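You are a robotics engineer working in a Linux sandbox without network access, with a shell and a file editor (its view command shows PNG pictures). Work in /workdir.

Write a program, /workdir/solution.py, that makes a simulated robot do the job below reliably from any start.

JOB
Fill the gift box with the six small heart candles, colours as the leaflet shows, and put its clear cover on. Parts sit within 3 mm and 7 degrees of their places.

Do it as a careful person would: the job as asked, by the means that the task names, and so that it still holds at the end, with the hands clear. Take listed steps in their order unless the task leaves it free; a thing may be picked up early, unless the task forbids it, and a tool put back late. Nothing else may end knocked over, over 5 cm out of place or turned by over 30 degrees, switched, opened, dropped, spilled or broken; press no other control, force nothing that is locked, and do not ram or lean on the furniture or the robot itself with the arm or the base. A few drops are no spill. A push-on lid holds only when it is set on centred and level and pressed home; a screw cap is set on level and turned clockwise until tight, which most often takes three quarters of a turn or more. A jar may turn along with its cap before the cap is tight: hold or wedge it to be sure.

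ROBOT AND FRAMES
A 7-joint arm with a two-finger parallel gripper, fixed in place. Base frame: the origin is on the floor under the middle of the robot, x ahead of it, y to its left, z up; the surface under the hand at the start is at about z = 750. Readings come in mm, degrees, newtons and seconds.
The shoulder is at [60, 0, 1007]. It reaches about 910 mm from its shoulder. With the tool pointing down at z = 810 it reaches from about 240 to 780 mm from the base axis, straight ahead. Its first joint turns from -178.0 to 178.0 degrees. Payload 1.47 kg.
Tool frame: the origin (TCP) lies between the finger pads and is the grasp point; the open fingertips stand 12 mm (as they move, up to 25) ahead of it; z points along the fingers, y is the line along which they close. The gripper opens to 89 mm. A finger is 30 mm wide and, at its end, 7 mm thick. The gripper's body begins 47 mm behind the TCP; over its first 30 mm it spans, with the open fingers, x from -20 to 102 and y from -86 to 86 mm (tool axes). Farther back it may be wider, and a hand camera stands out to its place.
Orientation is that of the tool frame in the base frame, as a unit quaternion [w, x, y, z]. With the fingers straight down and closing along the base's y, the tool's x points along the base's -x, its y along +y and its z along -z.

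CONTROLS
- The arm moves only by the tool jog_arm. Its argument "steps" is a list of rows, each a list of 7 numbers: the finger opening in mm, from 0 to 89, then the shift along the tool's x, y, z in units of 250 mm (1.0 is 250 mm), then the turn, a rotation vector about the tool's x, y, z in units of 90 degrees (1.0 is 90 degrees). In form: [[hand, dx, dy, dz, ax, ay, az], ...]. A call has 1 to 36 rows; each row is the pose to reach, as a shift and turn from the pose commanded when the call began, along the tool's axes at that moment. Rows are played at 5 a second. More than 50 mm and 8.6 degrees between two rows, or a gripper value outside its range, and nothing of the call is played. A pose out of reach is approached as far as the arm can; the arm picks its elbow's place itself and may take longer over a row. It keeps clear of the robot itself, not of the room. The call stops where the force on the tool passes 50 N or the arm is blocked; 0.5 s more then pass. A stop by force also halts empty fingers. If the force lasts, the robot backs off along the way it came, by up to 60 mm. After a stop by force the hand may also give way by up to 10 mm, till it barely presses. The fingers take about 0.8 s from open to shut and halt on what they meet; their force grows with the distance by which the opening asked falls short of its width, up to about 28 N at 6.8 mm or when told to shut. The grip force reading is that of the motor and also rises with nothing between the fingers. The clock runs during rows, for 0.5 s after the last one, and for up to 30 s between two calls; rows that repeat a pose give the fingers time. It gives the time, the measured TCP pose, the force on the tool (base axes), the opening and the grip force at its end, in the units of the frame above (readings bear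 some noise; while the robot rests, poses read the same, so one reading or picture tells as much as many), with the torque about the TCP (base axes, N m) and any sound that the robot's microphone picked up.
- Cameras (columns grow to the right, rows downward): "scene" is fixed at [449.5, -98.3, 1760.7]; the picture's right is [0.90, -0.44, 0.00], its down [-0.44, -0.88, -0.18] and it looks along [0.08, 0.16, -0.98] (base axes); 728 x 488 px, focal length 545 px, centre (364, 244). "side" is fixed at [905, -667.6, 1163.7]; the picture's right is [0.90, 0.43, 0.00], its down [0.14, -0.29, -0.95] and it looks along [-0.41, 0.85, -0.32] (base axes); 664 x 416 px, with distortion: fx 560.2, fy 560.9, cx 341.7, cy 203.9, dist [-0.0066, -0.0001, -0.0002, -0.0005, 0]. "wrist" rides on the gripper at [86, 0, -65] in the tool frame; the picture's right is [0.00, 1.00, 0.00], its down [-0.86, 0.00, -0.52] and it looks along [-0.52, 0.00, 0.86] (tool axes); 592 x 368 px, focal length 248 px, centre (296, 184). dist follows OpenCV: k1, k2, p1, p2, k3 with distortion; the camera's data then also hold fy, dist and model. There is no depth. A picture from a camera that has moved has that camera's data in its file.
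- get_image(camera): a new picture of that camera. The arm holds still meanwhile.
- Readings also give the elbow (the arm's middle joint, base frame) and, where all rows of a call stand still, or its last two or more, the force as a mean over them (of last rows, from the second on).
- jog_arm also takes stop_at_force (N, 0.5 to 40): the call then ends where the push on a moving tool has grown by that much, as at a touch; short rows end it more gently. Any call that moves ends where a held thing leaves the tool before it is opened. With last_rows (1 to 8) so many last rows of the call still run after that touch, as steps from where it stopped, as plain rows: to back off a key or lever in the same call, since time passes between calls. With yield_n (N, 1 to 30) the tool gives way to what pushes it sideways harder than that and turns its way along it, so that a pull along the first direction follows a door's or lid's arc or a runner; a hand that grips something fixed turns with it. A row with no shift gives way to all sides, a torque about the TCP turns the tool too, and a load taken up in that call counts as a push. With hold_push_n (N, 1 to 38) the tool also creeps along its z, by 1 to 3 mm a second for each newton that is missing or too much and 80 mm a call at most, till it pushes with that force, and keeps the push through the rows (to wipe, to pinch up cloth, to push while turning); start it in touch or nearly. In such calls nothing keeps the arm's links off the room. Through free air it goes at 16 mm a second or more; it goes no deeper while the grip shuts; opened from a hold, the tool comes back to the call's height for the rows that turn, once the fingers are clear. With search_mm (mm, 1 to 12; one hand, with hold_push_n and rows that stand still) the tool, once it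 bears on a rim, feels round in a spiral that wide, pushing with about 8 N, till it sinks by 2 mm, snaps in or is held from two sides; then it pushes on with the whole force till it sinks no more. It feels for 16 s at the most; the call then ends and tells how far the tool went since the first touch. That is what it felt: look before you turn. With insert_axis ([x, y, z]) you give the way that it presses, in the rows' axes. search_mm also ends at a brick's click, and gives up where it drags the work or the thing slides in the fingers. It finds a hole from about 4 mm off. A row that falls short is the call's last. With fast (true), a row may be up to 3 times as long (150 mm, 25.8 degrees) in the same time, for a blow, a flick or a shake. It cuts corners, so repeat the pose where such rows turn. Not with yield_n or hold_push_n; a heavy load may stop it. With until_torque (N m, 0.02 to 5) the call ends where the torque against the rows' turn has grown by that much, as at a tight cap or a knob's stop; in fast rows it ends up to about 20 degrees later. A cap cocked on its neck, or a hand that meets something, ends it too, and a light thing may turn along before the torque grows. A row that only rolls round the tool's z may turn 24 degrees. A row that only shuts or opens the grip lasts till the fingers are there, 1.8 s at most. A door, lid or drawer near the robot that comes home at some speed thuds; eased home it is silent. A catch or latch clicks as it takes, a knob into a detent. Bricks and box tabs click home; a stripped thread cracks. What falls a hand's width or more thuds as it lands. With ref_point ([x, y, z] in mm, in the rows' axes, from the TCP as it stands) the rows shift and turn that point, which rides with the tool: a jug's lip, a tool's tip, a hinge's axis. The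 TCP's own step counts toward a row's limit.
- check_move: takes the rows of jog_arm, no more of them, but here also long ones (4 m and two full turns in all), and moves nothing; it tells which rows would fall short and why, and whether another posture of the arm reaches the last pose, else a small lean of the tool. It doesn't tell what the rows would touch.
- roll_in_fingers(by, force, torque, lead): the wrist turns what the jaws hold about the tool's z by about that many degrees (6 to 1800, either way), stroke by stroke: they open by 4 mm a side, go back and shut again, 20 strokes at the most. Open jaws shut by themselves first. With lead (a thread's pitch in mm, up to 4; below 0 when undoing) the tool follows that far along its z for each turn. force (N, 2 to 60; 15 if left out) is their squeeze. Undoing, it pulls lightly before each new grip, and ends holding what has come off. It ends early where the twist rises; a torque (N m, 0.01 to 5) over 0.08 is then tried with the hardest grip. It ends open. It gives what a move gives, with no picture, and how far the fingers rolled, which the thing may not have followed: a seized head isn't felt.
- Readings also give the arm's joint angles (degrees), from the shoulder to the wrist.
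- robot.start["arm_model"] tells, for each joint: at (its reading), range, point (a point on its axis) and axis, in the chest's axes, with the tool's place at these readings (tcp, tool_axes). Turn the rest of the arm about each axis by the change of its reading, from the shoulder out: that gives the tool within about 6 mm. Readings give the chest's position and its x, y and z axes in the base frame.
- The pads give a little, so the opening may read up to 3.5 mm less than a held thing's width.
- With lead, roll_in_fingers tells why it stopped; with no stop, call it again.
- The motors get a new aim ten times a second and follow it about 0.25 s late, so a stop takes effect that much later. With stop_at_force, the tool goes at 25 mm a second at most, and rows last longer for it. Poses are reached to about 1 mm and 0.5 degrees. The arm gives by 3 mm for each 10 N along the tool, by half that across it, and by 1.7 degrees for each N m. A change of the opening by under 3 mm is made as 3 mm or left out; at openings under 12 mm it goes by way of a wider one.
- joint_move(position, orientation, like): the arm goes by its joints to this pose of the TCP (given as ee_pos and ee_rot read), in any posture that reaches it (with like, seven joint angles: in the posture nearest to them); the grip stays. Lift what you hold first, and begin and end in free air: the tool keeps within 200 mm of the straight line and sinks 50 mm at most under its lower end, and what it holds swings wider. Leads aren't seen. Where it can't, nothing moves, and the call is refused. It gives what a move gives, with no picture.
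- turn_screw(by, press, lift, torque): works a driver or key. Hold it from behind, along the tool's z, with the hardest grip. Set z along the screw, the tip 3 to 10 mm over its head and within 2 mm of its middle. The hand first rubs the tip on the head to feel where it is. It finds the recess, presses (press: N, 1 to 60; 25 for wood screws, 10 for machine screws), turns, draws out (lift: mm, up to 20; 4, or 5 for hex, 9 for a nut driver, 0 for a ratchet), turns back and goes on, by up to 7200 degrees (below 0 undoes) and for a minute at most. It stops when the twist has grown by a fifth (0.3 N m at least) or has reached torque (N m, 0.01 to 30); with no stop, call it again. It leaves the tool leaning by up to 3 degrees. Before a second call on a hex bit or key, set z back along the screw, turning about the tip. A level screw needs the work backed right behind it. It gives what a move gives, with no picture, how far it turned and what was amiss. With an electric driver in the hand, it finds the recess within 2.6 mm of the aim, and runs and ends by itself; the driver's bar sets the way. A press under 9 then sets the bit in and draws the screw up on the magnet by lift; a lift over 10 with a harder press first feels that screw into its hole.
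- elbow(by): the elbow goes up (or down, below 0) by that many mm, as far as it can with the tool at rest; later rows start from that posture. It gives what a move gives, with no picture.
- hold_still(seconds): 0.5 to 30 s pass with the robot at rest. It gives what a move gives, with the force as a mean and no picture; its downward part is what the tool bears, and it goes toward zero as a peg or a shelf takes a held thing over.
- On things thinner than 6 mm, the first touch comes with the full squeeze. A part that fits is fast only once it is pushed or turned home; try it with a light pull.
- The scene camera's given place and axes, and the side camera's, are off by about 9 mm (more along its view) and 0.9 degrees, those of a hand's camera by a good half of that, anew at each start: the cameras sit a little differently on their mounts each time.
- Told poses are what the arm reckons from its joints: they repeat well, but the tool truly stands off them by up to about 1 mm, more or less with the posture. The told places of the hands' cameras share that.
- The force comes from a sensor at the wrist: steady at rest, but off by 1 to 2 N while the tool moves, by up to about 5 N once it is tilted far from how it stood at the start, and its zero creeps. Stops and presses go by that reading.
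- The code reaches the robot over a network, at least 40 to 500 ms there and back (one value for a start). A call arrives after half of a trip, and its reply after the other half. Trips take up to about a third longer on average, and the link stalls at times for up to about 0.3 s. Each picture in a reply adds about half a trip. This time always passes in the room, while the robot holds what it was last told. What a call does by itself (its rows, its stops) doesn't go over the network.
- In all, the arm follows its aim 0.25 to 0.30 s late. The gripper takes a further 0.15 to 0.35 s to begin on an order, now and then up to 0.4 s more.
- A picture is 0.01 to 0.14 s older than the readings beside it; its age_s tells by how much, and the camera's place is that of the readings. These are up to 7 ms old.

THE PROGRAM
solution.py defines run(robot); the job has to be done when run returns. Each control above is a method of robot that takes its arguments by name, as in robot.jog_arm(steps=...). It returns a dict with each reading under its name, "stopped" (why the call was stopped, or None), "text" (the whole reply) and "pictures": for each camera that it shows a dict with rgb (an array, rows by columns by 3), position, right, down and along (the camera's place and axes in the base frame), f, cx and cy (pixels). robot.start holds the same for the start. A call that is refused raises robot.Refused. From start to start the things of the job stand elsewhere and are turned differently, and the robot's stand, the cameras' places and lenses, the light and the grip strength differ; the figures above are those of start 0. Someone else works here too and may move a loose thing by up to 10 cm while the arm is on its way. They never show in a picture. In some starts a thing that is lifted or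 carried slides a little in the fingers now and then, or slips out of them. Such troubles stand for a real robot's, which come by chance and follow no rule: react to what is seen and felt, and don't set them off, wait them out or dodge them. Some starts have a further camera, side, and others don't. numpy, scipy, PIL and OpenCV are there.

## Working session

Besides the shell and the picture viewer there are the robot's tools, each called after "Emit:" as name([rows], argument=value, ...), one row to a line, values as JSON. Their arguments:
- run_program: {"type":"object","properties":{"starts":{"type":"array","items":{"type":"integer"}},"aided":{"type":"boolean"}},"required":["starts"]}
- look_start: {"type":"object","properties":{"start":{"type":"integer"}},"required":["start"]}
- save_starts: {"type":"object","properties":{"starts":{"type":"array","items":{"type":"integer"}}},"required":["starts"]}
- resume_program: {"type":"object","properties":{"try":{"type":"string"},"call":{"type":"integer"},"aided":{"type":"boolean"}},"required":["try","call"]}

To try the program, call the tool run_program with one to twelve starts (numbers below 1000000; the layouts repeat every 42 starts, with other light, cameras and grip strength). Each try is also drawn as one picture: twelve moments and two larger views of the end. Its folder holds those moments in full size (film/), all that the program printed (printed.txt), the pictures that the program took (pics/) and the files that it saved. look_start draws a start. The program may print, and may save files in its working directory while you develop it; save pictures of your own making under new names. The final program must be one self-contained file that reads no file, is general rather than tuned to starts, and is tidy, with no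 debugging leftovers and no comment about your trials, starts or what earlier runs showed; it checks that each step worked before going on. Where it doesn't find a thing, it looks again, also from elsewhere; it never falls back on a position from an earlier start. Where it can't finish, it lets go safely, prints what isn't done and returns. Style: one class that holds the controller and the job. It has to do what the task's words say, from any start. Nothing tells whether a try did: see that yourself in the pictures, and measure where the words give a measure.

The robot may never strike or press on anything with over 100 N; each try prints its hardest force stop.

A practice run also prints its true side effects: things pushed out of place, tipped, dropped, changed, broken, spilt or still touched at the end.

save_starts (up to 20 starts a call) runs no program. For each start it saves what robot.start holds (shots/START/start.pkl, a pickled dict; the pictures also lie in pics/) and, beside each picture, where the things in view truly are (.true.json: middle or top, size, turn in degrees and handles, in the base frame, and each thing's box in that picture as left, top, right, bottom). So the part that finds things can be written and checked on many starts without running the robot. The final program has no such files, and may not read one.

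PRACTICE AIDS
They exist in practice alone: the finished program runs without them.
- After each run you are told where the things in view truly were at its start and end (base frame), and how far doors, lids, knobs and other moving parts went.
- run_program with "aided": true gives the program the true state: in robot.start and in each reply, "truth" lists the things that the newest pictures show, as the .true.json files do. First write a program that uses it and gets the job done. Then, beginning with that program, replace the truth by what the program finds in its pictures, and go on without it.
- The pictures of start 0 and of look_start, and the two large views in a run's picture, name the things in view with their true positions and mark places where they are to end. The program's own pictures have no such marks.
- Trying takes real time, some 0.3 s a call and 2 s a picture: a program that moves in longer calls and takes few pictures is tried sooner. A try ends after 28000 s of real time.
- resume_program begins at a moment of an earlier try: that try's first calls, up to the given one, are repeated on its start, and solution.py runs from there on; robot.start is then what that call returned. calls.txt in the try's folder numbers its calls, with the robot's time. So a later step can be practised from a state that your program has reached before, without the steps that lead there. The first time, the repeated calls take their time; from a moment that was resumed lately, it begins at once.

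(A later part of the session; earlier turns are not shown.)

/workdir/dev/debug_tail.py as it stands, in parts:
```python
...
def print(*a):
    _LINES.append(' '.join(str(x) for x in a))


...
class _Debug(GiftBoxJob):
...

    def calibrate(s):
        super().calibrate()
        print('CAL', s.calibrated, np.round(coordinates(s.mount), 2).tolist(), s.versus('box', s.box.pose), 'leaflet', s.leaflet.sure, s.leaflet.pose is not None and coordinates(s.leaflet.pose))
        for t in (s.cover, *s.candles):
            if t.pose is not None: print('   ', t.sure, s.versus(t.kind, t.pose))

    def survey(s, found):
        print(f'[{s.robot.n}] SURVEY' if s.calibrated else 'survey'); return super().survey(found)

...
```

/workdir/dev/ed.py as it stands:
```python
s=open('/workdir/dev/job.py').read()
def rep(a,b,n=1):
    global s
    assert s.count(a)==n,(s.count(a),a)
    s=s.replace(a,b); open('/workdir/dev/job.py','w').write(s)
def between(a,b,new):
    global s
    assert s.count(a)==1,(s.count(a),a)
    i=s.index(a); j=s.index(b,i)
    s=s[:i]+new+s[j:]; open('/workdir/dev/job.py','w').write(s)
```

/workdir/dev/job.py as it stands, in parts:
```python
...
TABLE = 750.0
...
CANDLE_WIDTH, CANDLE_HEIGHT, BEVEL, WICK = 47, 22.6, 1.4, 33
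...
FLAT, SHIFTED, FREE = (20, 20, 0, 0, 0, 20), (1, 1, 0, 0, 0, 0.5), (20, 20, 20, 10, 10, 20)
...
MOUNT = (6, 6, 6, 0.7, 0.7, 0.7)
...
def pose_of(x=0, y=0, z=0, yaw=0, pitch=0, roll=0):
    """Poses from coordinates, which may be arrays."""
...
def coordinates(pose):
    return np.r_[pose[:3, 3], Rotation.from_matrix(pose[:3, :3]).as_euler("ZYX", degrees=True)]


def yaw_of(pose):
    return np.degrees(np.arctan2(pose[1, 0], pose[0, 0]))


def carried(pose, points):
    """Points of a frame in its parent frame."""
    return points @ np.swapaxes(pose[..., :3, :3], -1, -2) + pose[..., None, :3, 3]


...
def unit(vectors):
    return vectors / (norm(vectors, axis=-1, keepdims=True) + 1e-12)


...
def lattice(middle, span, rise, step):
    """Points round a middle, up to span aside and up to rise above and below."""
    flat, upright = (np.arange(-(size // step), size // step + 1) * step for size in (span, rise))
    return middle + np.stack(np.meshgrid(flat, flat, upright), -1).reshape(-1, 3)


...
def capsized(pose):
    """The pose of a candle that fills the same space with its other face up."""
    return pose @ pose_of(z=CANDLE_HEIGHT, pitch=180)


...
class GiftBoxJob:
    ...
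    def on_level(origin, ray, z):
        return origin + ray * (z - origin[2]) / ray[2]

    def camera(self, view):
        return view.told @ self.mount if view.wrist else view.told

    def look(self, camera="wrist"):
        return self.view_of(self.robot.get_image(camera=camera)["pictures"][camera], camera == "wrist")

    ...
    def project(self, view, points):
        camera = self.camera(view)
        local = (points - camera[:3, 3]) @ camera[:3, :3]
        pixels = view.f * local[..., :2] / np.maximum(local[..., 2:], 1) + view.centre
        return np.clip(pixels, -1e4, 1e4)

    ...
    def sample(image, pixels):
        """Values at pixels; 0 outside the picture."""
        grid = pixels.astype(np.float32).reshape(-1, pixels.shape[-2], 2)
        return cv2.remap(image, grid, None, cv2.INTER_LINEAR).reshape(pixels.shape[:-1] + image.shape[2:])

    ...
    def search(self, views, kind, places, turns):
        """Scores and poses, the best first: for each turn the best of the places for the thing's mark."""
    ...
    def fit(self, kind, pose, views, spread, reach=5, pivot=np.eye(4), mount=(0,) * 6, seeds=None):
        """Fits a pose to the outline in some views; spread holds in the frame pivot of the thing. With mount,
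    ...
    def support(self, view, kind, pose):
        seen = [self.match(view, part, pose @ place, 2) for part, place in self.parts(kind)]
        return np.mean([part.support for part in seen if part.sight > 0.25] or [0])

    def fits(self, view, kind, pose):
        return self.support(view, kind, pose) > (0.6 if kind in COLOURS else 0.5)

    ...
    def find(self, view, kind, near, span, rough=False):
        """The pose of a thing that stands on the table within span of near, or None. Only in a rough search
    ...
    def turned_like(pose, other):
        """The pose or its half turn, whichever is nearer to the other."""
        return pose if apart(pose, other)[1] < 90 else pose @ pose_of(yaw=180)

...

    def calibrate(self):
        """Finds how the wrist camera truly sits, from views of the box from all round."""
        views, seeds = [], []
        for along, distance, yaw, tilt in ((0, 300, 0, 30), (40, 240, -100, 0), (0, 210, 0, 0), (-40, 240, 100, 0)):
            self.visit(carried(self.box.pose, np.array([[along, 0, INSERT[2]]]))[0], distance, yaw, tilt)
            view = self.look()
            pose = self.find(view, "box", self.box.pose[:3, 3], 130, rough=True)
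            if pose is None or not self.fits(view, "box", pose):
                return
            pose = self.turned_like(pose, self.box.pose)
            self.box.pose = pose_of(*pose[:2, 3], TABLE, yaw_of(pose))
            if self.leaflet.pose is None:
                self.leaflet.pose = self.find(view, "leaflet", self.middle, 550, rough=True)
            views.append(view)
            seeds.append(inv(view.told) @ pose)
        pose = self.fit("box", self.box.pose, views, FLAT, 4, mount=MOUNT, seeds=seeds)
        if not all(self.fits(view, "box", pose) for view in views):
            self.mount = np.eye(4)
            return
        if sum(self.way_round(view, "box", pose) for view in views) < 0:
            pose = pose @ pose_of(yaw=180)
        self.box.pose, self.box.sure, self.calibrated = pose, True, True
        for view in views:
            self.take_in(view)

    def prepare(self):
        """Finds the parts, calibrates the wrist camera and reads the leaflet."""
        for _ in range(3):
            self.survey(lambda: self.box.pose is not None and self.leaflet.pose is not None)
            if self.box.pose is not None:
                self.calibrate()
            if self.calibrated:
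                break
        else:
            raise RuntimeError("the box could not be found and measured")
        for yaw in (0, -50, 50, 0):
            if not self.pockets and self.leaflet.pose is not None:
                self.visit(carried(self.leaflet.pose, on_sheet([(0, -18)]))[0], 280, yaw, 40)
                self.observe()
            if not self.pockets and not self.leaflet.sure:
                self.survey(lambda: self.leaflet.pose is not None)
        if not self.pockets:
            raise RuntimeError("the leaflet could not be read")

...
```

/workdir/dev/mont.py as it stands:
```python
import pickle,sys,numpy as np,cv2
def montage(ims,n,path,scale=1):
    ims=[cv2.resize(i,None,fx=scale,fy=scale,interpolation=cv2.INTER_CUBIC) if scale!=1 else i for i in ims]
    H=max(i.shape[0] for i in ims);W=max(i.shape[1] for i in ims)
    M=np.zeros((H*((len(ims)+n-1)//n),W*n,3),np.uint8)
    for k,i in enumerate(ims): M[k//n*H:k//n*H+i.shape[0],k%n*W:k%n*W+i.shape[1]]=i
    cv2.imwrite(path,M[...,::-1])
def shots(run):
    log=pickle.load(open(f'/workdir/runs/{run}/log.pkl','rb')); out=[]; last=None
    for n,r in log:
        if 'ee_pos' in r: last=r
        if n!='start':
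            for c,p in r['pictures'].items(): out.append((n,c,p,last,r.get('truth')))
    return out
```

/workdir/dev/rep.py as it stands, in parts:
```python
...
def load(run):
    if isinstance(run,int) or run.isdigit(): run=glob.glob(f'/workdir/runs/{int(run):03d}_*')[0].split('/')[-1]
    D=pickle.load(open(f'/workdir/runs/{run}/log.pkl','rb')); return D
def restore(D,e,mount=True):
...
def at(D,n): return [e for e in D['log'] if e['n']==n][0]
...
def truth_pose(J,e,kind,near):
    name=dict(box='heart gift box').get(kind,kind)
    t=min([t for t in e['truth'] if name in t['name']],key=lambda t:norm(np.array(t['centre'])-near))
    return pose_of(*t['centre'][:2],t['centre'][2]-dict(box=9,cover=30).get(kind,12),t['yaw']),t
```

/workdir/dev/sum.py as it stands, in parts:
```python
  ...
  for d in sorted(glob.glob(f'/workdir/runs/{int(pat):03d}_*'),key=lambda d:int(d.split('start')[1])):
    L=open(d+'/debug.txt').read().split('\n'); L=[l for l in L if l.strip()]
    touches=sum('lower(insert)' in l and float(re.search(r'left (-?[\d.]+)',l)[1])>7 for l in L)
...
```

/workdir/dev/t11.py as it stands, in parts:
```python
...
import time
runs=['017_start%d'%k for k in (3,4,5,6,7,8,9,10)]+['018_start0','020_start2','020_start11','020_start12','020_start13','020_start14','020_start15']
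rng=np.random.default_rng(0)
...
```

```bash
cd /workdir/dev; python - <<'EOF'
from ed import *
rep('''    def calibrate(self):''','''    def calibrate(self, twist):''')
rep('''[0], distance, yaw, tilt)
            view = self.look()''','''[0], distance, yaw + twist, tilt)
            view = self.look()''')
rep('''            if pose is None or not self.fits(view, "box", pose):
                return
''','''            if pose is None or self.support(view, "box", pose) < 0.7:
                return
''')
rep('''        if not all(self.fits(view, "box", pose) for view in views):''','''        if min(self.support(view, "box", pose) for view in views) < 0.7:''')
rep('''        for _ in range(3):
            self.survey(lambda: self.box.pose is not None and self.leaflet.pose is not None)
            if self.box.pose is not None:
                self.calibrate()''','''        for twist in (0, 20, -20, 40):
            self.survey(lambda: self.box.pose is not None and self.leaflet.pose is not None)
            if self.box.pose is not None:
                self.calibrate(twist)''')
EOF
sed -i 's/def calibrate(s):/def calibrate(s, *a):/; s/super().calibrate()/super().calibrate(*a)/' debug_tail.py
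cat > t12.py <<'EOF'
from rep import *
import time
runs=['017_start%d'%k for k in (3,4,5,6,7,8,9,10)]+['018_start0','019_start2','020_start2','020_start11','020_start12','020_start14','020_start15']
rng=np.random.default_rng(0)
for r in runs:
    D=load(r); L=[e for e in D['log'] if e['wrist'] and np.allclose(e['mount'],np.eye(4))][:4]
    for k in range(3):
        P=np.eye(4) if k==0 else pose_of(*rng.normal(0,[3,3,5,.4,.4,.4]))
        J,_=restore(D,L[0]); views=[];seeds=[]
        for e in L:
            v=restore(D,e)[1]; v.told=v.told@P
            p=J.find(v,'box',J.box.pose[:3,3],130,rough=True); p=J.turned_like(p,J.box.pose); J.box.pose=pose_of(*p[:2,3],TABLE,yaw_of(p))
            views.append(v); seeds.append(inv(v.told)@p)
        pose=J.fit('box',J.box.pose,views,FLAT,4,mount=MOUNT,seeds=seeds)
        tp,t=truth_pose(J,L[-1],'box',pose[:3,3])
        print(r,k,np.round(coordinates(P@J.mount),2).tolist(),[round(float(J.support(v,'box',pose)),2) for v in views],pose[:2,3]-tp[:2,3])
EOF
python t12.py
```

```text
017_start3 0 [1.13, 2.61, -1.69, 0.62, 0.0, -0.3] [0.99, 0.98, 0.98, 0.98] [-0.6 -0.2]
017_start3 1 [1.11, 2.63, -1.69, 0.64, -0.0, -0.29] [0.99, 0.98, 0.98, 0.98] [-0.6 -0.2]
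017_start3 2 [1.36, 2.55, -1.69, 0.53, -0.02, -0.3] [0.99, 0.98, 0.98, 0.98] [-0.6 -0.3]
017_start4 0 [0.43, 1.94, 9.72, -0.09, 0.1, -0.12] [0.98, 0.98, 0.98, 0.98] [ 0.5 -0.1]
017_start4 1 [0.44, 1.9, 9.71, -0.11, 0.11, -0.13] [0.98, 0.98, 0.98, 0.98] [ 0.5 -0.1]
017_start4 2 [0.37, 2.0, 9.73, -0.01, 0.09, -0.11] [0.98, 0.98, 0.98, 0.98] [ 0.5 -0.1]
017_start5 0 [-0.64, 3.85, -9.61, -0.19, 0.49, -0.11] [0.98, 0.96, 0.97, 0.97] [ 1.1 -0.2]
017_start5 1 [-0.49, 3.82, -9.62, -0.25, 0.48, -0.12] [0.98, 0.96, 0.98, 0.97] [ 1.1 -0.2]
017_start5 2 [-0.71, 3.88, -9.6, -0.15, 0.5, -0.11] [0.98, 0.96, 0.97, 0.97] [ 1.1 -0.2]
017_start6 0 [3.61, -2.47, 4.44, -0.16, -0.33, 0.04] [0.99, 0.99, 0.99, 0.98] [-1.   0.3]
017_start6 1 [3.6, -2.38, 4.46, -0.11, -0.34, 0.06] [0.98, 0.99, 0.99, 0.98] [-1.   0.3]
017_start6 2 [3.6, -2.41, 4.45, -0.18, -0.32, 0.05] [0.99, 0.99, 0.99, 0.99] [-1.   0.3]
017_start7 0 [-1.55, 2.16, 7.12, -0.33, -0.27, 0.58] [0.99, 0.99, 0.98, 0.97] [-1.2  0.6]
017_start7 1 [-1.47, 2.19, 7.13, -0.4, -0.26, 0.58] [0.99, 0.99, 0.98, 0.97] [-1.2  0.6]
017_start7 2 [-1.54, 2.19, 7.13, -0.28, -0.29, 0.58] [0.99, 0.99, 0.98, 0.97] [-1.2  0.6]
017_start8 0 [-0.66, 3.96, 7.86, 0.38, 0.29, 0.15] [0.97, 0.98, 0.95, 0.98] [ 0.5 -1.6]
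017_start8 1 [-0.61, 3.93, 7.85, 0.36, 0.29, 0.15] [0.97, 0.98, 0.95, 0.98] [ 0.5 -1.6]
017_start8 2 [-0.37, 3.98, 7.87, 0.27, 0.27, 0.17] [0.97, 0.98, 0.96, 0.98] [ 0.5 -1.6]
017_start9 0 [-0.66, 4.8, -1.25, 0.55, -0.31, 0.01] [0.98, 0.99, 0.98, 0.98] [1.2 0.3]
017_start9 1 [-0.53, 4.73, -1.25, 0.48, -0.32, 0.0] [0.98, 0.99, 0.98, 0.98] [1.2 0.3]
017_start9 2 [-0.61, 4.76, -1.26, 0.51, -0.31, 0.01] [0.98, 0.99, 0.98, 0.98] [1.2 0.3]
017_start10 0 [-2.53, -3.54, -7.54, 0.03, -0.36, -0.11] [0.99, 0.98, 0.99, 0.98] [-0.5 -0. ]
017_start10 1 [-2.56, -3.48, -7.53, 0.06, -0.37, -0.1] [0.99, 0.98, 0.99, 0.98] [-0.5 -0. ]
017_start10 2 [-2.48, -3.39, -7.53, -0.0, -0.37, -0.08] [0.99, 0.98, 0.99, 0.98] [-0.5 -0. ]
018_start0 0 [5.35, -3.5, 5.48, 0.18, 0.28, -0.26] [0.98, 0.98, 0.99, 0.98] [-1.   0.6]
018_start0 1 [5.39, -3.56, 5.47, 0.11, 0.3, -0.26] [0.98, 0.98, 0.99, 0.98] [-1.   0.6]
018_start0 2 [5.42, -3.56, 5.48, 0.12, 0.29, -0.26] [0.98, 0.98, 0.99, 0.98] [-1.   0.6]
019_start2 0 [-1.03, 9.99, 1.58, 0.54, -0.1, 0.24] [0.98, 0.97, 0.99, 0.97] [-0.2 -0.2]
019_start2 1 [-1.21, 10.04, 1.57, 0.57, -0.08, 0.25] [0.98, 0.97, 0.98, 0.97] [-0.2 -0.2]
019_start2 2 [-1.21, 10.04, 1.59, 0.58, -0.08, 0.25] [0.98, 0.98, 0.98, 0.97] [-0.2 -0.2]
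020_start2 0 [-0.46, 9.96, 1.64, 0.31, -0.13, 0.27] [0.99, 0.99, 0.99, 0.97] [-0.2 -0.5]
020_start2 1 [-0.25, 9.88, 1.64, 0.25, -0.15, 0.25] [0.99, 0.99, 0.99, 0.98] [-0.2 -0.5]
020_start2 2 [-0.38, 9.93, 1.65, 0.28, -0.13, 0.27] [0.99, 0.99, 0.99, 0.97] [-0.2 -0.5]
020_start11 0 [-1.15, 4.17, 1.46, -0.03, -0.05, 0.76] [0.93, 0.95, 0.98, 0.98] [-2.2 -1. ]
020_start11 1 [-1.2, 4.25, 1.47, -0.01, -0.04, 0.78] [0.93, 0.94, 0.98, 0.98] [-2.2 -1. ]
020_start11 2 [-1.23, 4.19, 1.47, -0.01, -0.03, 0.76] [0.93, 0.95, 0.98, 0.98] [-2.2 -1. ]
020_start12 0 [3.95, 2.42, -4.58, 0.56, -0.37, -0.44] [0.97, 0.99, 0.99, 0.99] [ 0.5 -0.8]
020_start12 1 [3.98, 2.46, -4.57, 0.56, -0.38, -0.44] [0.97, 0.99, 0.99, 0.99] [ 0.5 -0.8]
020_start12 2 [4.0, 2.31, -4.6, 0.5, -0.36, -0.47] [0.97, 0.99, 0.98, 0.99] [ 0.5 -0.9]
020_start14 0 [1.75, -3.76, 1.42, -0.26, -0.35, 0.26] [0.99, 0.99, 0.98, 0.96] [1.  0.3]
020_start14 1 [1.91, -3.87, 1.4, -0.36, -0.36, 0.24] [0.99, 0.99, 0.98, 0.97] [1.1 0.3]
020_start14 2 [1.74, -3.8, 1.4, -0.27, -0.35, 0.24] [0.99, 0.99, 0.98, 0.96] [1.  0.3]
020_start15 0 [-2.38, -0.22, -0.21, -0.53, -0.28, 0.16] [0.97, 0.99, 0.99, 0.98] [ 1. -0.]
020_start15 1 [-2.37, -0.2, -0.2, -0.53, -0.28, 0.17] [0.97, 0.99, 0.98, 0.98] [ 1. -0.]
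020_start15 2 [-2.35, -0.22, -0.21, -0.5, -0.29, 0.16] [0.97, 0.99, 0.98, 0.98] [ 1. -0.]
```

```bash
cd /workdir/dev; grep -H "EXAMINE" ../runs/0{18,19,20}_*/debug.txt | sed 's/..\/runs\///; s/\/debug.txt//' | cut -c1-220; cat t10.py; cat mont.py
```

```text
018_start0:  EXAMINE [31, 33, 36] near [511.1 252.1] ('red[ 513.6  250.7    8.3 -102.8  -14.4   21.2] err[-1.   0.4  1.1] yaw1.2 tilt26', 'lean 25', [0.86, 0.74, 0.94]) 1.5s
018_start0:  EXAMINE [99, 101, 104] near [627.4 148.5] ('purple[616.2 150.9  21.1 -68.4 -22.8  -7.5] err[-1.1  0.8  3.1] yaw-178.4 tilt155', 'lean 24', [0.78, 0.7, 0.8]) 1.5s
018_start0:  EXAMINE [151, 153, 156] near [655.4 114.9] ('teal[658.2 103.6  17.7 -42.4 -13.8  -9.8] err[-0.5  1.   0.1] yaw-0.4 tilt18', 'lean 17', [0.73, 0.92, 0.9]) 1.6s
018_start2:  EXAMINE [28, 30, 34] near [638.7 209. ] ('red[642.2 204.2   9.1 -39.4  -2.1   4.7] err[ 0.3 -0.3  0. ] yaw-0.4 tilt0', 'lean 5', [0.89, 0.79, 0.69]) 1.6s
018_start2:  EXAMINE [126, 128, 130] near [684.5 142.3] ('teal[676.5 134.2  28.6 -48.9  25.   19.8] err[ 0.6 -0.   0.9] yaw2.1 tilt31', 'lean 31', [0.9, 0.89, 0.84]) 1.5s
018_start2:  EXAMINE [183, 185, 188] near [604.5 136.4] ('teal[597.8 138.8  18.6 -49.4 -17.5  -7.6] err[-0.3  0.6  0.9] yaw0.6 tilt21', 'lean 19', [0.77, 0.92, 0.82]) 1.8s
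018_start2:  EXAMINE [235, 237, 240] near [647.5 112.7] ('red[649.6 107.6   9.1 -43.3  -1.    1.4] err[ 0.2 -0.4  0.1] yaw-0.3 tilt0', 'lean 2', [0.82, 0.83, 0.73]) 1.6s
019_start0:  EXAMINE [29, 31, 34] near [510.3 248.4] ('red[ 509.5  248.7    7.3 -111.5  -14.5   18.6] err[-1.  -0.2  0.4] yaw1.5 tilt26', 'lean 23', [0.83, 0.82, 0.91]) 1.8s
019_start0:  EXAMINE [85, 87, 90] near [606.5 217.9] ('purple[610.  200.   19.3 -58.8  -1.8   0.4] err[-0.3  0.3  0.3] yaw-0.8 tilt0', 'lean 2', [0.76, 0.78, 0.78]) 1.8s
019_start0:  EXAMINE [135, 137, 140] near [650.  116.6] ('teal[651.   98.7  19.  -55.3  -0.7   0.5] err[-1.1  0.7 -0. ] yaw-0.3 tilt0', 'lean 1', [0.8, 0.88, 0.89]) 1.9s
019_start0:  EXAMINE [244, 246, 249] near [519.8 180.2] ('red[ 548.7  194.8   41.5  123.2   52.  -106.3] err[-4.5 -2.7 -4.5] yaw-136.8 tilt0', 'lean 100', [0.71, 0.51, 0.64]) 1.6s
019_start0:  EXAMINE [262, 264, 267] near [481.8 287.6] ('red[483.4 268.4  22.9  -1.6  -0.4 -90.6] err[-1.3  0.4 -0.2] yaw-0.6 tilt90', 'lean 91', [0.9, 0.9, 0.97]) 1.7s
019_start0:  EXAMINE [315, 317, 320] near [591.6  93. ] ('purple[588.9  75.8  19.6   1.9  -1.2  -1.8] err[-0.4  0.2  0.6] yaw1.9 tilt0', 'lean 2', [0.82, 0.81, 0.86]) 1.7s
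019_start0:  EXAMINE [368, 370, 372] near [669.9  32.1] ('cover[674.3  35.1  16.7   0.5  -0.   12.9] err[-0.7  0.4 -0. ] yaw0.5 tilt13', 'lean 13', [0.96, 0.8, 0.81]) 0.8s
019_start4:  EXAMINE [29, 31, 34] near [604.3 245.8] ('red[606.1 238.4   9.1 -38.6  -1.3  -0.4] err[-0.  -0.4  0.1] yaw-0.6 tilt0', 'lean 1', [0.88, 0.95, 0.73]) 1.7s
019_start4:  EXAMINE [48, 50, 53] near [657.9 221.1] ('purple[664.  208.2  16.9 -41.    5.2  16.3] err[ 0.6 -0.   1.4] yaw-1.0 tilt21', 'lean 17', [0.84, 0.77, 0.8]) 1.7s
019_start4:  EXAMINE [102, 104, 106] near [714.1 143.9] ('teal[707.  154.7  16.3 -39.2  12.5  -9.1] err[ 0.1 -0.4 -0.2] yaw-0.2 tilt16', 'lean 15', [0.89, 0.92, 0.95]) 1.8s
019_start4:  EXAMINE [160, 162, 164] near [512.5 195.7] ('teal[515.4 198.7  14.6   8.1 -24.  -23.7] err[ 0.3 -0.2 -0.4] yaw0.1 tilt34', 'lean 33', [0.9, 0.87, 0.94]) 1.7s
019_start4:  EXAMINE [212, 214, 216] near [613.7 222.2] ('red[617.  201.   20.7  12.4  -2.2   5. ] err[-0.2  0.9  1.6] yaw0.4 tilt0', 'lean 5', [0.76, 0.75, 0.81]) 1.9s
019_start4:  EXAMINE [261, 263, 266] near [618.1 157.9] ('purple[636.2 152.4  35.4 -29.7  -0.2 -46.3] err[ 0.5 -0.1  0.7] yaw-0.7 tilt48', 'lean 46', [0.76, 0.8, 0.9]) 1.7s
019_start4:  EXAMINE [317, 319, 321] near [689.3 101.5] ('cover[692.1 104.3  16.5  -0.7   0.2  12.7] err[ 0.1 -0.3 -0.3] yaw-0.7 tilt13', 'lean 13', [0.93, 0.83, 0.82]) 0.7s
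020_start11:  EXAMINE [41, 43, 46] near [641.8  36.5] ('red[ 639.    52.4   18.3 -122.7   -2.4    1.6] err[-3.  -1.  -0.7] yaw-0.7 tilt0', 'lean 3', [0.79, 0.72, 0.82]) 2.5s
020_start11:  EXAMINE [96, 98, 101] near [619.2  46.4] ('purple[ 616.4   63.4   18.9 -116.2   -0.6    3.8] err[-3.2 -1.1 -0.1] yaw-0.2 tilt0', 'lean 4', [0.78, 0.68, 0.89]) 2.4s
020_start11:  EXAMINE [151, 153, 156] near [589.7   2. ] ('teal[ 588.8   19.2   19.1 -127.6    1.9    1.8] err[-2.8 -0.9  0. ] yaw-0.6 tilt0', 'lean 3', [0.69, 0.82, 0.86]) 2.5s
020_start11:  EXAMINE [202, 204, 206] near [632.1 152.4] ('teal[ 635.8  144.5   10.4 -127.3   -3.2   28.9] err[-2.5 -1.6 -0.1] yaw0.7 tilt30', 'lean 29', [0.92, 0.84, 0.81]) 2.4s
020_start11:  EXAMINE [252, 254, 257] near [586.7  33. ] ('red[ 582.8   49.3   18.6 -113.8   -2.8    2.3] err[-2.4 -1.  -0.4] yaw-0.8 tilt0', 'lean 4', [0.8, 0.77, 0.84]) 2.4s
020_start11:  EXAMINE [326, 328, 331] near [524.  118.5] ('purple[529.2 136.7  18.8 -36.1  56.7  87.3] err[-2.5 -1.3  1.2] yaw-2.1 tilt90', 'lean 89', [0.87, 0.69, 0.85]) 2.5s
020_start11:  EXAMINE [384, 386, 389] near [655.9 -21.3] ('cover[ 648.9   -7.2   24.4 -111.8    3.7   -8.3] err[-2.8 -0.6 -1. ] yaw-0.8 tilt9', 'lean 9', [0.73, 0.61, 0.77]) 1.4s
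020_start12:  EXAMINE [28, 30, 33] near [607.  300.4] ('red[613.6 283.9  18.9 -28.    0.5   1. ] err[ 0.6 -0.3 -0.1] yaw-0.0 tilt0', 'lean 1', [0.84, 0.83, 0.89]) 2.4s
020_start12:  EXAMINE [79, 81, 84] near [653.7 287.3] ('purple[659.7 263.6  28.1 -16.7  22.   24.2] err[ 1.2 -0.3 -0.8] yaw0.3 tilt35', 'lean 32', [0.78, 0.88, 0.66]) 2.5s
020_start12:  EXAMINE [153, 155, 158] near [704.7 166.7] ('teal[696.9 183.4  19.4 -91.1   0.5   0.3] err[ 0.8 -0.7  0.4] yaw-0.1 tilt0', 'lean 1', [0.78, 0.84, 0.93]) 2.4s
020_start12:  EXAMINE [357, 359, 362] near [585.9 239.5] ('red[588.1 221.4  18.9 -62.9   0.7  -2.5] err[ 0.7 -0.5 -0.2] yaw0.1 tilt0', 'lean 3', [0.87, 0.85, 0.89]) 2.5s
020_start12:  EXAMINE [407, 409, 412] near [659.9 211.2] ('purple[676.8 217.4  29.3 -27.6 -28.8  20.8] err[ 0.1 -0.8  1.1] yaw-0.6 tilt35', 'lean 35', [0.83, 0.93, 0.87]) 2.5s
020_start12:  EXAMINE [474, 476, 478] near [804.5  62.9] ('cover[804.1  63.4   0.4  49.5   0.1   0.5] err[ 0.4 -0.7  0.4] yaw0.5 tilt0', 'lean 1', [0.84, 0.8, 0.79]) 1.4s
020_start12:  EXAMINE [508, 510, 513] near [619.4 250.8] ('cover[622.8 241.9  20.  -17.9  -9.3   1.6] err[ 0.9 -0.4  0.6] yaw0.1 tilt9', 'lean 9', [0.85, 0.83, 0.76]) 1.4s
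020_start14:  EXAMINE [30, 32, 35] near [585.9 232.7] ('red[591.7 216.8  19.2  -9.8  -1.2  -0.3] err[ 0.5 -0.1  0.2] yaw0.2 tilt0', 'lean 1', [0.69, 0.85, 0.69]) 2.5s
020_start14:  EXAMINE [100, 102, 105] near [616.1 269.6] ('purple[627.8 235.8  32.4 -43.7   0.9   0.3] err[ 0.9 -0.4  0.4] yaw0.3 tilt0', 'lean 1', [0.82, 0.75, 0.88]) 2.5s
020_start14:  EXAMINE [152, 154, 156] near [648.9 140.9] ('teal[646.5 123.7  20.7  -4.8 -21.6 -11.1] err[1.3 0.4 0.6] yaw1.2 tilt25', 'lean 24', [0.85, 0.93, 0.85]) 2.5s
020_start14:  EXAMINE [204, 206, 209] near [546.7 215.9] ('teal[550.1 198.6  19.  -51.9  -0.2  -0.6] err[ 1.2 -0.3 -0. ] yaw0.1 tilt0', 'lean 1', [0.85, 0.86, 0.93]) 2.5s
020_start14:  EXAMINE [219, 221, 224] near [553.6 219.8] ('teal[557.2 202.4  19.  -51.4   0.2  -0.1] err[ 1.3  0.4 -0. ] yaw-0.4 tilt0', 'lean 0', [0.83, 0.85, 0.93]) 2.6s
020_start14:  EXAMINE [269, 271, 273] near [636.7 124. ] ('red[631.7 129.5   9.2 -47.3  -0.4  -1.1] err[ 0.8 -0.2  0.2] yaw-0.3 tilt0', 'lean 1', [0.76, 0.94, 0.91]) 2.4s
020_start14:  EXAMINE [286, 288, 291] near [587.  206.3] ('purple[608.4 215.4  28.8 -24.9 -27.   16.1] err[ 1.2 -0.4  0. ] yaw0.1 tilt33', 'lean 31', [0.86, 0.86, 0.85]) 2.5s
020_start14:  EXAMINE [355, 357, 359] near [724.2  39.6] ('cover[729.2  42.4  16.5   1.9  -0.   12.3] err[ 1.4  0.  -0.2] yaw-0.1 tilt13', 'lean 12', [0.97, 0.8, 0.79]) 1.2s
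020_start15:  EXAMINE [29, 31, 34] near [205.6 583. ] ('red[222.1 577.6  19.2  36.4   0.9   1.2] err[ 0.4 -0.5  0.2] yaw0.4 tilt0', 'lean 2', [0.76, 0.89, 0.77]) 2.3s
020_start15:  EXAMINE [82, 84, 87] near [215.6 619.6] ('purple[248.5 609.3  32.8  51.9   0.1   0.1] err[0.5 0.3 0.8] yaw0.9 tilt0', 'lean 0', [0.75, 0.86, 0.82]) 2.5s
020_start15:  EXAMINE [134, 136, 138] near [405.6 533. ] ('teal[391.5 529.9  19.6  72.6  18.9 -10.1] err[0.6 0.1 0.8] yaw0.6 tilt22', 'lean 21', [0.85, 0.8, 0.82]) 2.7s
020_start15:  EXAMINE [184, 186, 189] near [168.3 545.1] ('teal[164.9 557.4  18.1  60.   55.6  87.8] err[ 2.5 -0.2  0.4] yaw179.0 tilt90', 'lean 89', [0.95, 0.94, 0.79]) 2.5s
020_start15:  EXAMINE [221, 223, 226] near [121.1 507.1] ('teal[119.8 501.2  18.8 168.3 -55.9  89.6] err[1.3 0.9 0.9] yaw-179.7 tilt90', 'lean 90', [0.94, 0.91, 0.81]) 2.4s
020_start15:  EXAMINE [258, 260, 263] near [128.8 520. ] ('teal[131.6 523.1  18.7  30.3  55.6  88.2] err[ 1.9 -0.1  0.9] yaw-0.7 tilt90', 'lean 89', [0.86, 0.74, 0.95]) 2.5s
020_start15:  EXAMINE [312, 314, 317] near [300.9 550.9] ('red[309.3 539.   17.  -11.1  13.   -8.6] err[0.2 0.2 0.5] yaw-0.1 tilt17', 'lean 16', [0.84, 0.94, 0.91]) 2.4s
020_start15:  EXAMINE [370, 372, 375] near [353.1 545.3] ('purple[357.1 562.1  19.4  -7.9  -2.7   1.5] err[ 0.5 -0.1  0.4] yaw-0.9 tilt0', 'lean 3', [0.83, 0.77, 0.81]) 2.4s
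020_start15:  EXAMINE [423, 425, 428] near [330.4 588.9] ('cover[333.9 578.6  20.    0.4   5.7  -6. ] err[ 0.9 -0.3  0.7] yaw0.4 tilt9', 'lean 8', [0.77, 0.82, 0.86]) 1.4s
020_start2:  EXAMINE [26, 28, 31] near [613.1 228.6] ('red[617.9 211.3  19.3 -43.9  -0.2   1.8] err[-0.3  0.   0.3] yaw-0.9 tilt0', 'lean 2', [0.85, 0.79, 0.87]) 2.4s
020_start2:  EXAMINE [83, 85, 88] near [694.8 179.3] ('purple[683.3 162.4  31.8  56.1  78.6  97.8] err[0.2 0.4 0.5] yaw-1.9 tilt92', 'lean 92', [0.74, 0.81, 0.8]) 2.5s
020_start2:  EXAMINE [141, 143, 146] near [734.7 151.9] ('teal[734.1 134.7  19.  -54.2  -2.7   2.4] err[ 0.3 -0.1 -0.1] yaw-1.2 tilt0', 'lean 4', [0.73, 0.77, 0.85]) 2.5s
020_start2:  EXAMINE [197, 199, 202] near [602.6 141.5] ('teal[605.4 123.3  19.3 -36.    1.9   0.9] err[ 0.6 -0.1  0.3] yaw1.0 tilt0', 'lean 2', [0.74, 0.81, 0.86]) 2.5s
020_start2:  EXAMINE [249, 251, 254] near [622.4  80.9] ('red[616.1  97.4  19.4 -97.9  -1.    0.9] err[-0.  -0.3  0.4] yaw-0.9 tilt0', 'lean 1', [0.85, 0.77, 0.93]) 2.4s
020_start2:  EXAMINE [301, 303, 306] near [675.3  87.4] ('purple[672.8  68.7  19.7 -91.3  -0.3  -0.9] err[-0.  -0.2  0.7] yaw-0.3 tilt0', 'lean 1', [0.75, 0.89, 0.75]) 2.4s
020_start2:  EXAMINE [355, 357, 360] near [684.2 133.4] ('cover[681.9 125.9  19.  -34.2  -0.   -0.1] err[-0.1 -0.1 -0. ] yaw-0.2 tilt0', 'lean 0', [0.64, 0.77, 0.75]) 1.5s
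from rep import *
import time
# find_askew + choose on logged examine views
for r,ns in (('018_start0',(31,33,36)),('018_start0',(99,101,104)),('018_start0',(151,153,156)),('018_start2',(28,30,34)),('018_start2',(76,78,80)),('018_start2',(126,128,130)),('018_start2',(183,185,188)),('018_start0',(115,))):
    D=load(r); es=[e for e in D['log'] if ns[0]<=e['n']<=ns[-1]] if len(ns)>1 else [e for e in D['log'] if e['n']>=115][:3]
    V=[restore(D,e)[1] for e in es]; J,v=restore(D,es[-1])
    t=max([t for t in es[-1]['truth'] if 'candle' in t['name'] and not (t['centre'][2]==771 and t['tilt']==180)],key=lambda t:t['tilt']+t['centre'][2]); kind=t['name'].split()[1]
    J.candles=[c for c in J.candles if c.kind!=kind or norm(c.pose[:2,3]-t['centre'][:2])>60]
    for v in V: v.open=J.unclaimed(v,kind,[c for c in J.candles if c.sure],1)
    t0=time.time(); p=J.find_askew(V,kind,np.array(t['centre'])+(20,-15,0)); t1=time.time()
    print(r,[e['n'] for e in es],kind,t['centre'],t['tilt'],'err',carried(p,np.array([[0,0,12.]]))[0]-t['centre'],'lean %.0f'%lean_of(p),'wick',[round(float(J.wick(v,kind,p)),2) for v in V],[round(float(J.wick(v,kind,capsized(p))),2) for v in V],'%.1fs'%(t1-t0))
    th=J.thing(kind); J.enter_askew(th,p)
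    try:
        g=J.choose([th],J.goal([q for q in J.pockets if q.kind==kind][-1])); 
        print('    cost %.1f'%g.cost,'pick',coordinates(p@g.pose),'rest',coordinates(g.rest@g.pose),'lean %.0f'%lean_of(g.rest),'%.1fs'%(time.time()-t1))
    except RuntimeError as e: print('    ',e)
import pickle,sys,numpy as np,cv2
def montage(ims,n,path,scale=1):
    ims=[cv2.resize(i,None,fx=scale,fy=scale,interpolation=cv2.INTER_CUBIC) if scale!=1 else i for i in ims]
    H=max(i.shape[0] for i in ims);W=max(i.shape[1] for i in ims)
    M=np.zeros((H*((len(ims)+n-1)//n),W*n,3),np.uint8)
    for k,i in enumerate(ims): M[k//n*H:k//n*H+i.shape[0],k%n*W:k%n*W+i.shape[1]]=i
    cv2.imwrite(path,M[...,::-1])
def shots(run):
    log=pickle.load(open(f'/workdir/runs/{run}/log.pkl','rb')); out=[]; last=None
    for n,r in log:
        if 'ee_pos' in r: last=r
        if n!='start':
            for c,p in r['pictures'].items(): out.append((n,c,p,last,r.get('truth')))
    return out
```

```bash
cd /workdir/dev; cat > t13.py <<'EOF'
from rep import *
import re
# collect askew examples: views + labelled pose (wick up along +z)
S=[]
for d in sorted(glob.glob('/workdir/runs/0[12][0189]_*')):
    r=d.split('/')[-1]
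    if int(r[:3])<18: continue
    D=None
    for l in open(d+'/debug.txt'):
        m=re.search(r"EXAMINE \[(\d+), (\d+), (\d+)\].*?\('(red|purple|teal)\[([^\]]*)\] err\[([^\]]*)\] yaw(-?[\d.]+) tilt(\d+)', 'lean (\d+)",l)
        if not m: continue
        D=D or load(r)
        c=[float(x) for x in m[5].split()]; c[2]+=750; pose=pose_of(*c); yaw=float(m[7]); tilt=int(m[8])
        if abs(yaw)>10 and abs(yaw)<170: continue
        if abs(yaw)>90: pose=capsized(pose)
        es=[at(D,int(n)) for n in m.groups()[:3]]
        S.append(dict(run=r,start=D['start'],table=None,es=es,kind=m[4],pose=pose,tilt=tilt))
for s in S: s['start']={**s['start'],'pictures':{k:{**p,'rgb':None} for k,p in s['start']['pictures'].items()}}
pickle.dump(S,open('askew.pkl','wb')); print(len(S))
ims=[]
for s in S:
    if s['tilt']<80: continue
    for e in s['es']:
        J,v=restore(dict(start=s['start'],table=np.zeros(1)),e)
        u=J.project(v,carried(s['pose'],np.array([[0,0,CANDLE_HEIGHT],[0,0,WICK-3],[0,0,0],[0,0,CANDLE_HEIGHT-WICK+3],[0,0,12]])))
        K=3.5;size=260;c=u[-1]
        M=np.array([[K,0,size/2-K*c[0]],[0,K,size/2-K*c[1]]],float)
        im=cv2.warpAffine(v.rgb,M,(size,size),flags=cv2.INTER_CUBIC)
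        for p,col in zip(u[:4],[(0,255,0)]*2+[(255,255,0)]*2): cv2.circle(im,tuple(np.round(M@[*p,1]).astype(int)),9,col,1)
        cv2.putText(im,f"{s['run']} {e['n']}",(5,15),0,.45,(255,255,255)); ims.append(im)
montage(ims,6,'v/wicks.png')
EOF
python t13.py
```

```text
50
```

View /workdir/dev/v/wicks.png

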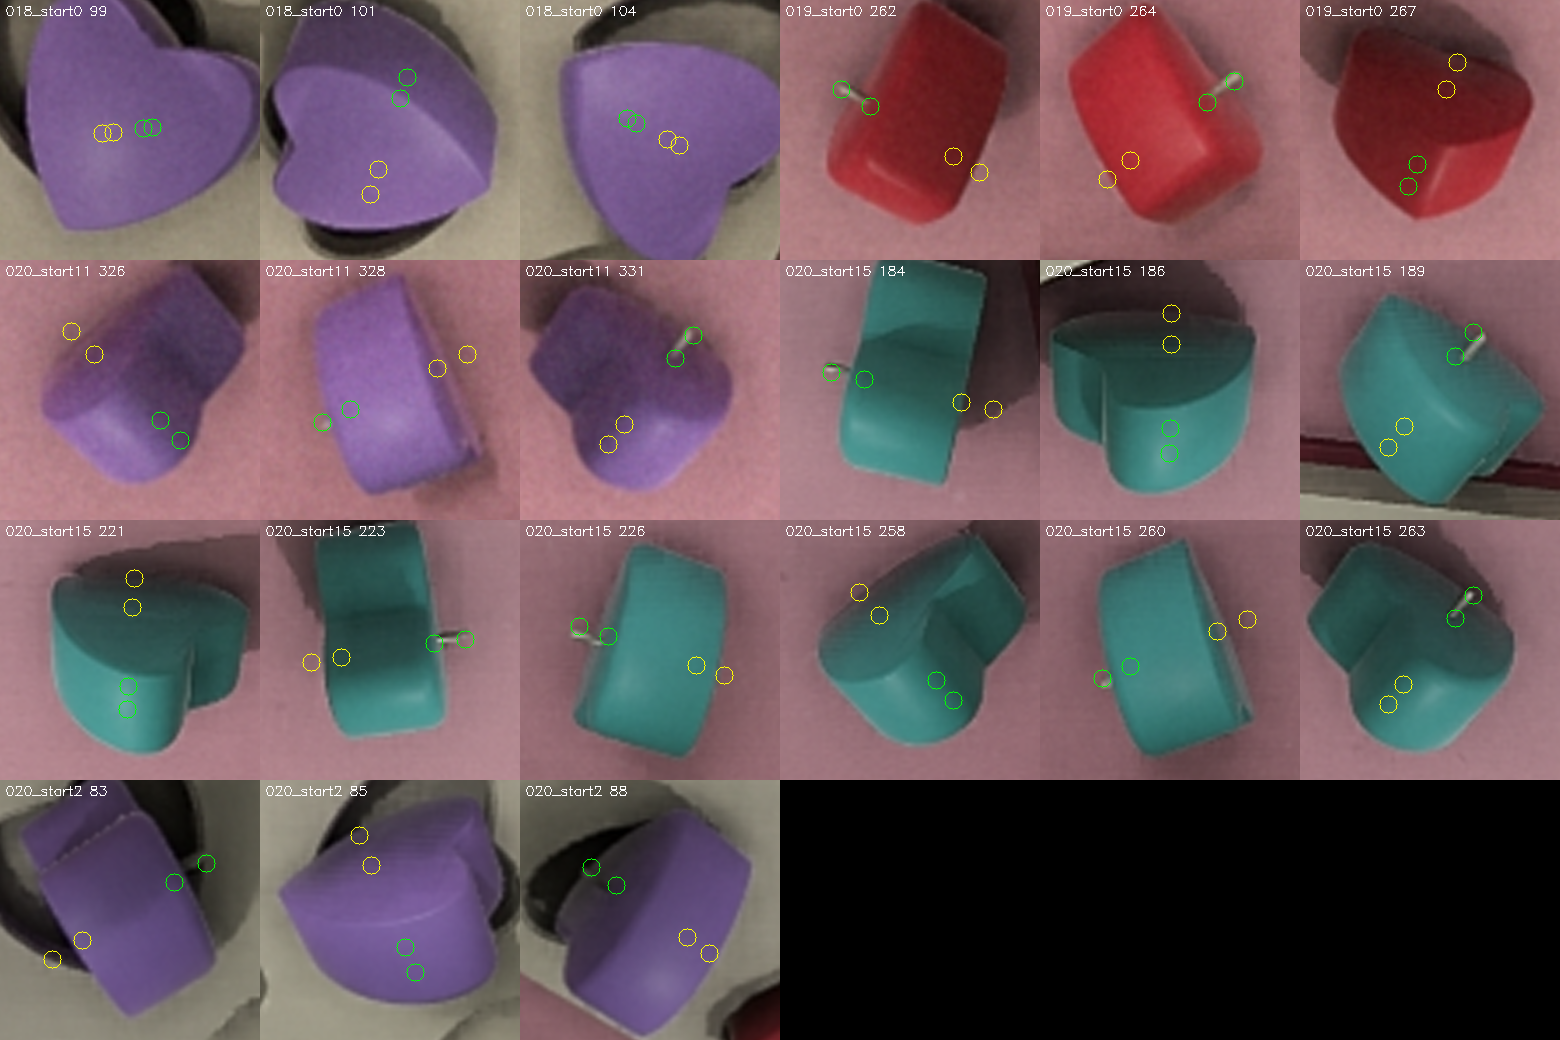

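```bash
cd /workdir/dev; cat > t14.py <<'EOF'
from rep import *
np.set_printoptions(precision=2)
def wick(J,v,kind,pose):
    points=lattice(np.array([0,0,CANDLE_HEIGHT+4.]),2.5,3,0.8)
    eye=(inv(pose)@J.camera(v))[:3,3]
    cross=J.on_level(points.T,(eye-points).T,CANDLE_HEIGHT).T
    shown=(eye[2]>CANDLE_HEIGHT)|(norm(cross[:,:2],axis=1)>24)
    u=J.project(v,carried(pose,points)); shown&=J.sample(v.open,u)>.99
    if shown.mean()<.3: return None
    L=np.log(v.image); out=[]
    for k in (5,7,9):
        T=cv2.morphologyEx(L,cv2.MORPH_TOPHAT,np.ones((k,k)))
        out.append(J.sample(T.max(2),u)[shown].max())
    M=np.log(v.image.min(2))
    T=cv2.morphologyEx(M,cv2.MORPH_TOPHAT,np.ones((7,7))); out.append(J.sample(T,u)[shown].max())
    T=cv2.morphologyEx(v.image.min(2),cv2.MORPH_TOPHAT,np.ones((7,7))); out.append(J.sample(T,u)[shown].max()/100)
    return np.r_[out,shown.mean()]
S=pickle.load(open('askew.pkl','rb')); R={}
for s in S:
    for e in s['es']:
        J,v=restore(dict(start=s['start'],table=np.zeros(1)),e)
        for lab,p in (('wick',s['pose']),('bare',capsized(s['pose']))):
            w=wick(J,v,s['kind'],p)
            if w is None: continue
            if s['tilt']>80: print(s['run'],e['n'],s['kind'],lab,w)
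            R.setdefault((lab,s['kind']),[]).append(w)
for r in ['017_start%d'%k for k in (3,4,5,6,7,8,9,10)]+['020_start11','020_start15','020_start2']:
    D=load(r)
    for e in D['log']:
        if e['step'] not in('approach',) or not e['wrist']: continue
        J,v=restore(D,e)
        for t in e['truth']:
            if 'candle' in t['name'] and t['tilt'] in (0,) and t['centre'][2]==762:
                kind=t['name'].split()[1]; p=pose_of(*t['centre'][:2],750,t['yaw']+t['tilt']); d=norm(J.camera(v)[:3,3]-p[:3,3])
                if d>190: continue
                p=J.fit(kind,p,[v],FLAT,3)
                w=wick(J,v,kind,p)
                if w is None: continue
                R.setdefault(('flatwick',kind),[]).append(w)
                eye=(inv(p)@J.camera(v))[:3,3]; side=unit(np.array([-eye[1],eye[0],0])); toward=unit(eye*(1,1,0))
                w=wick(J,v,kind,p@pose_of(*(9*toward)))
                if w is not None: R.setdefault(('flatbare',kind),[]).append(w)
for k in sorted(R): A=np.array(R[k]); print(k,len(A),'min',A.min(0),'p10',np.percentile(A,10,0),'p50',np.median(A,0),'max',A.max(0))
EOF
python t14.py
```

```text
018_start0 99 purple bare [0.03 0.04 0.07 0.04 0.05 1.  ]
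018_start0 101 purple bare [0.03 0.03 0.03 0.03 0.03 1.  ]
018_start0 104 purple bare [0.03 0.03 0.03 0.03 0.03 1.  ]
019_start0 262 red wick [0.4  0.4  0.4  0.39 0.41 1.  ]
019_start0 264 red wick [0.49 0.49 0.49 0.41 0.45 1.  ]
019_start0 267 red bare [0.22 0.26 0.29 0.26 0.11 1.  ]
020_start11 326 purple bare [0.05 0.05 0.05 0.04 0.03 1.  ]
020_start11 328 purple bare [0.12 0.12 0.12 0.12 0.11 1.  ]
020_start11 331 purple wick [0.6  0.62 0.62 0.6  0.61 1.  ]
020_start15 184 teal wick [0.16 0.23 0.24 0.23 0.23 0.65]
020_start15 184 teal bare [0.02 0.02 0.02 0.07 0.05 1.  ]
020_start15 186 teal bare [0.12 0.15 0.15 0.11 0.05 1.  ]
020_start15 189 teal wick [0.56 0.56 0.56 0.54 0.57 1.  ]
020_start15 221 teal bare [0.05 0.05 0.05 0.09 0.05 1.  ]
020_start15 223 teal wick [0.4  0.4  0.4  0.35 0.42 1.  ]
020_start15 223 teal bare [0.05 0.05 0.05 0.05 0.06 0.43]
020_start15 226 teal wick [0.41 0.42 0.42 0.39 0.45 1.  ]
020_start15 258 teal bare [0.03 0.03 0.03 0.08 0.06 1.  ]
020_start15 260 teal bare [0.07 0.07 0.07 0.26 0.23 1.  ]
020_start15 263 teal wick [0.82 0.82 0.82 0.84 0.72 1.  ]
020_start2 83 purple wick [0.69 1.12 1.12 1.07 0.35 0.97]
020_start2 83 purple bare [0.03 0.03 0.06 0.03 0.03 0.9 ]
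020_start2 85 purple bare [0.08 0.08 0.08 0.08 0.05 1.  ]
020_start2 88 purple wick [0.39 0.43 0.43 0.36 0.18 1.  ]
('bare', 'purple') 7 min [0.03 0.03 0.03 0.03 0.03 0.9 ] p10 [0.03 0.03 0.03 0.03 0.03 0.96] p50 [0.03 0.04 0.06 0.04 0.03 1.  ] max [0.12 0.12 0.12 0.12 0.11 1.  ]
('bare', 'red') 1 min [0.22 0.26 0.29 0.26 0.11 1.  ] p10 [0.22 0.26 0.29 0.26 0.11 1.  ] p50 [0.22 0.26 0.29 0.26 0.11 1.  ] max [0.22 0.26 0.29 0.26 0.11 1.  ]
('bare', 'teal') 6 min [0.02 0.02 0.02 0.05 0.05 0.43] p10 [0.03 0.03 0.03 0.06 0.05 0.72] p50 [0.05 0.05 0.05 0.09 0.06 1.  ] max [0.12 0.15 0.15 0.26 0.23 1.  ]
('flatbare', 'purple') 50 min [0.01 0.01 0.01 0.01 0.01 1.  ] p10 [0.02 0.03 0.03 0.03 0.02 1.  ] p50 [0.04 0.05 0.06 0.05 0.04 1.  ] max [0.19 0.27 0.31 0.27 0.2  1.  ]
('flatbare', 'red') 36 min [0.01 0.01 0.01 0.01 0.01 1.  ] p10 [0.03 0.03 0.03 0.03 0.01 1.  ] p50 [0.08 0.09 0.12 0.09 0.05 1.  ] max [0.63 0.77 0.77 0.75 0.48 1.  ]
('flatbare', 'teal') 38 min [0.01 0.02 0.02 0.02 0.01 1.  ] p10 [0.03 0.03 0.04 0.03 0.02 1.  ] p50 [0.07 0.08 0.08 0.08 0.05 1.  ] max [0.22 0.23 0.27 0.22 0.13 1.  ]
('flatwick', 'purple') 50 min [0.05 0.07 0.09 0.07 0.08 1.  ] p10 [0.14 0.14 0.14 0.14 0.14 1.  ] p50 [0.37 0.38 0.38 0.38 0.48 1.  ] max [0.69 0.74 0.74 0.74 0.89 1.  ]
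('flatwick', 'red') 36 min [0.29 0.35 0.38 0.33 0.19 1.  ] p10 [0.36 0.48 0.5  0.43 0.34 1.  ] p50 [0.64 0.78 0.84 0.7  0.59 1.  ] max [1.13 1.27 1.3  1.2  1.16 1.  ]
('flatwick', 'teal') 38 min [0.08 0.09 0.1  0.09 0.08 1.  ] p10 [0.16 0.2  0.22 0.2  0.18 1.  ] p50 [0.46 0.55 0.55 0.55 0.53 1.  ] max [0.86 0.93 0.98 0.88 0.93 1.  ]
('wick', 'purple') 39 min [0.03 0.04 0.04 0.04 0.03 0.97] p10 [0.13 0.16 0.17 0.17 0.14 1.  ] p50 [0.39 0.41 0.41 0.41 0.39 1.  ] max [0.77 1.12 1.12 1.07 0.8  1.  ]
('wick', 'red') 50 min [0.36 0.37 0.39 0.34 0.27 1.  ] p10 [0.5  0.59 0.6  0.53 0.4  1.  ] p50 [0.72 0.8  0.82 0.74 0.6  1.  ] max [1.23 1.28 1.3  1.25 1.06 1.  ]
('wick', 'teal') 50 min [0.09 0.09 0.09 0.09 0.06 0.65] p10 [0.24 0.26 0.3  0.25 0.23 1.  ] p50 [0.44 0.49 0.5  0.49 0.46 1.  ] max [0.86 0.94 0.96 0.94 0.91 1.  ]
```

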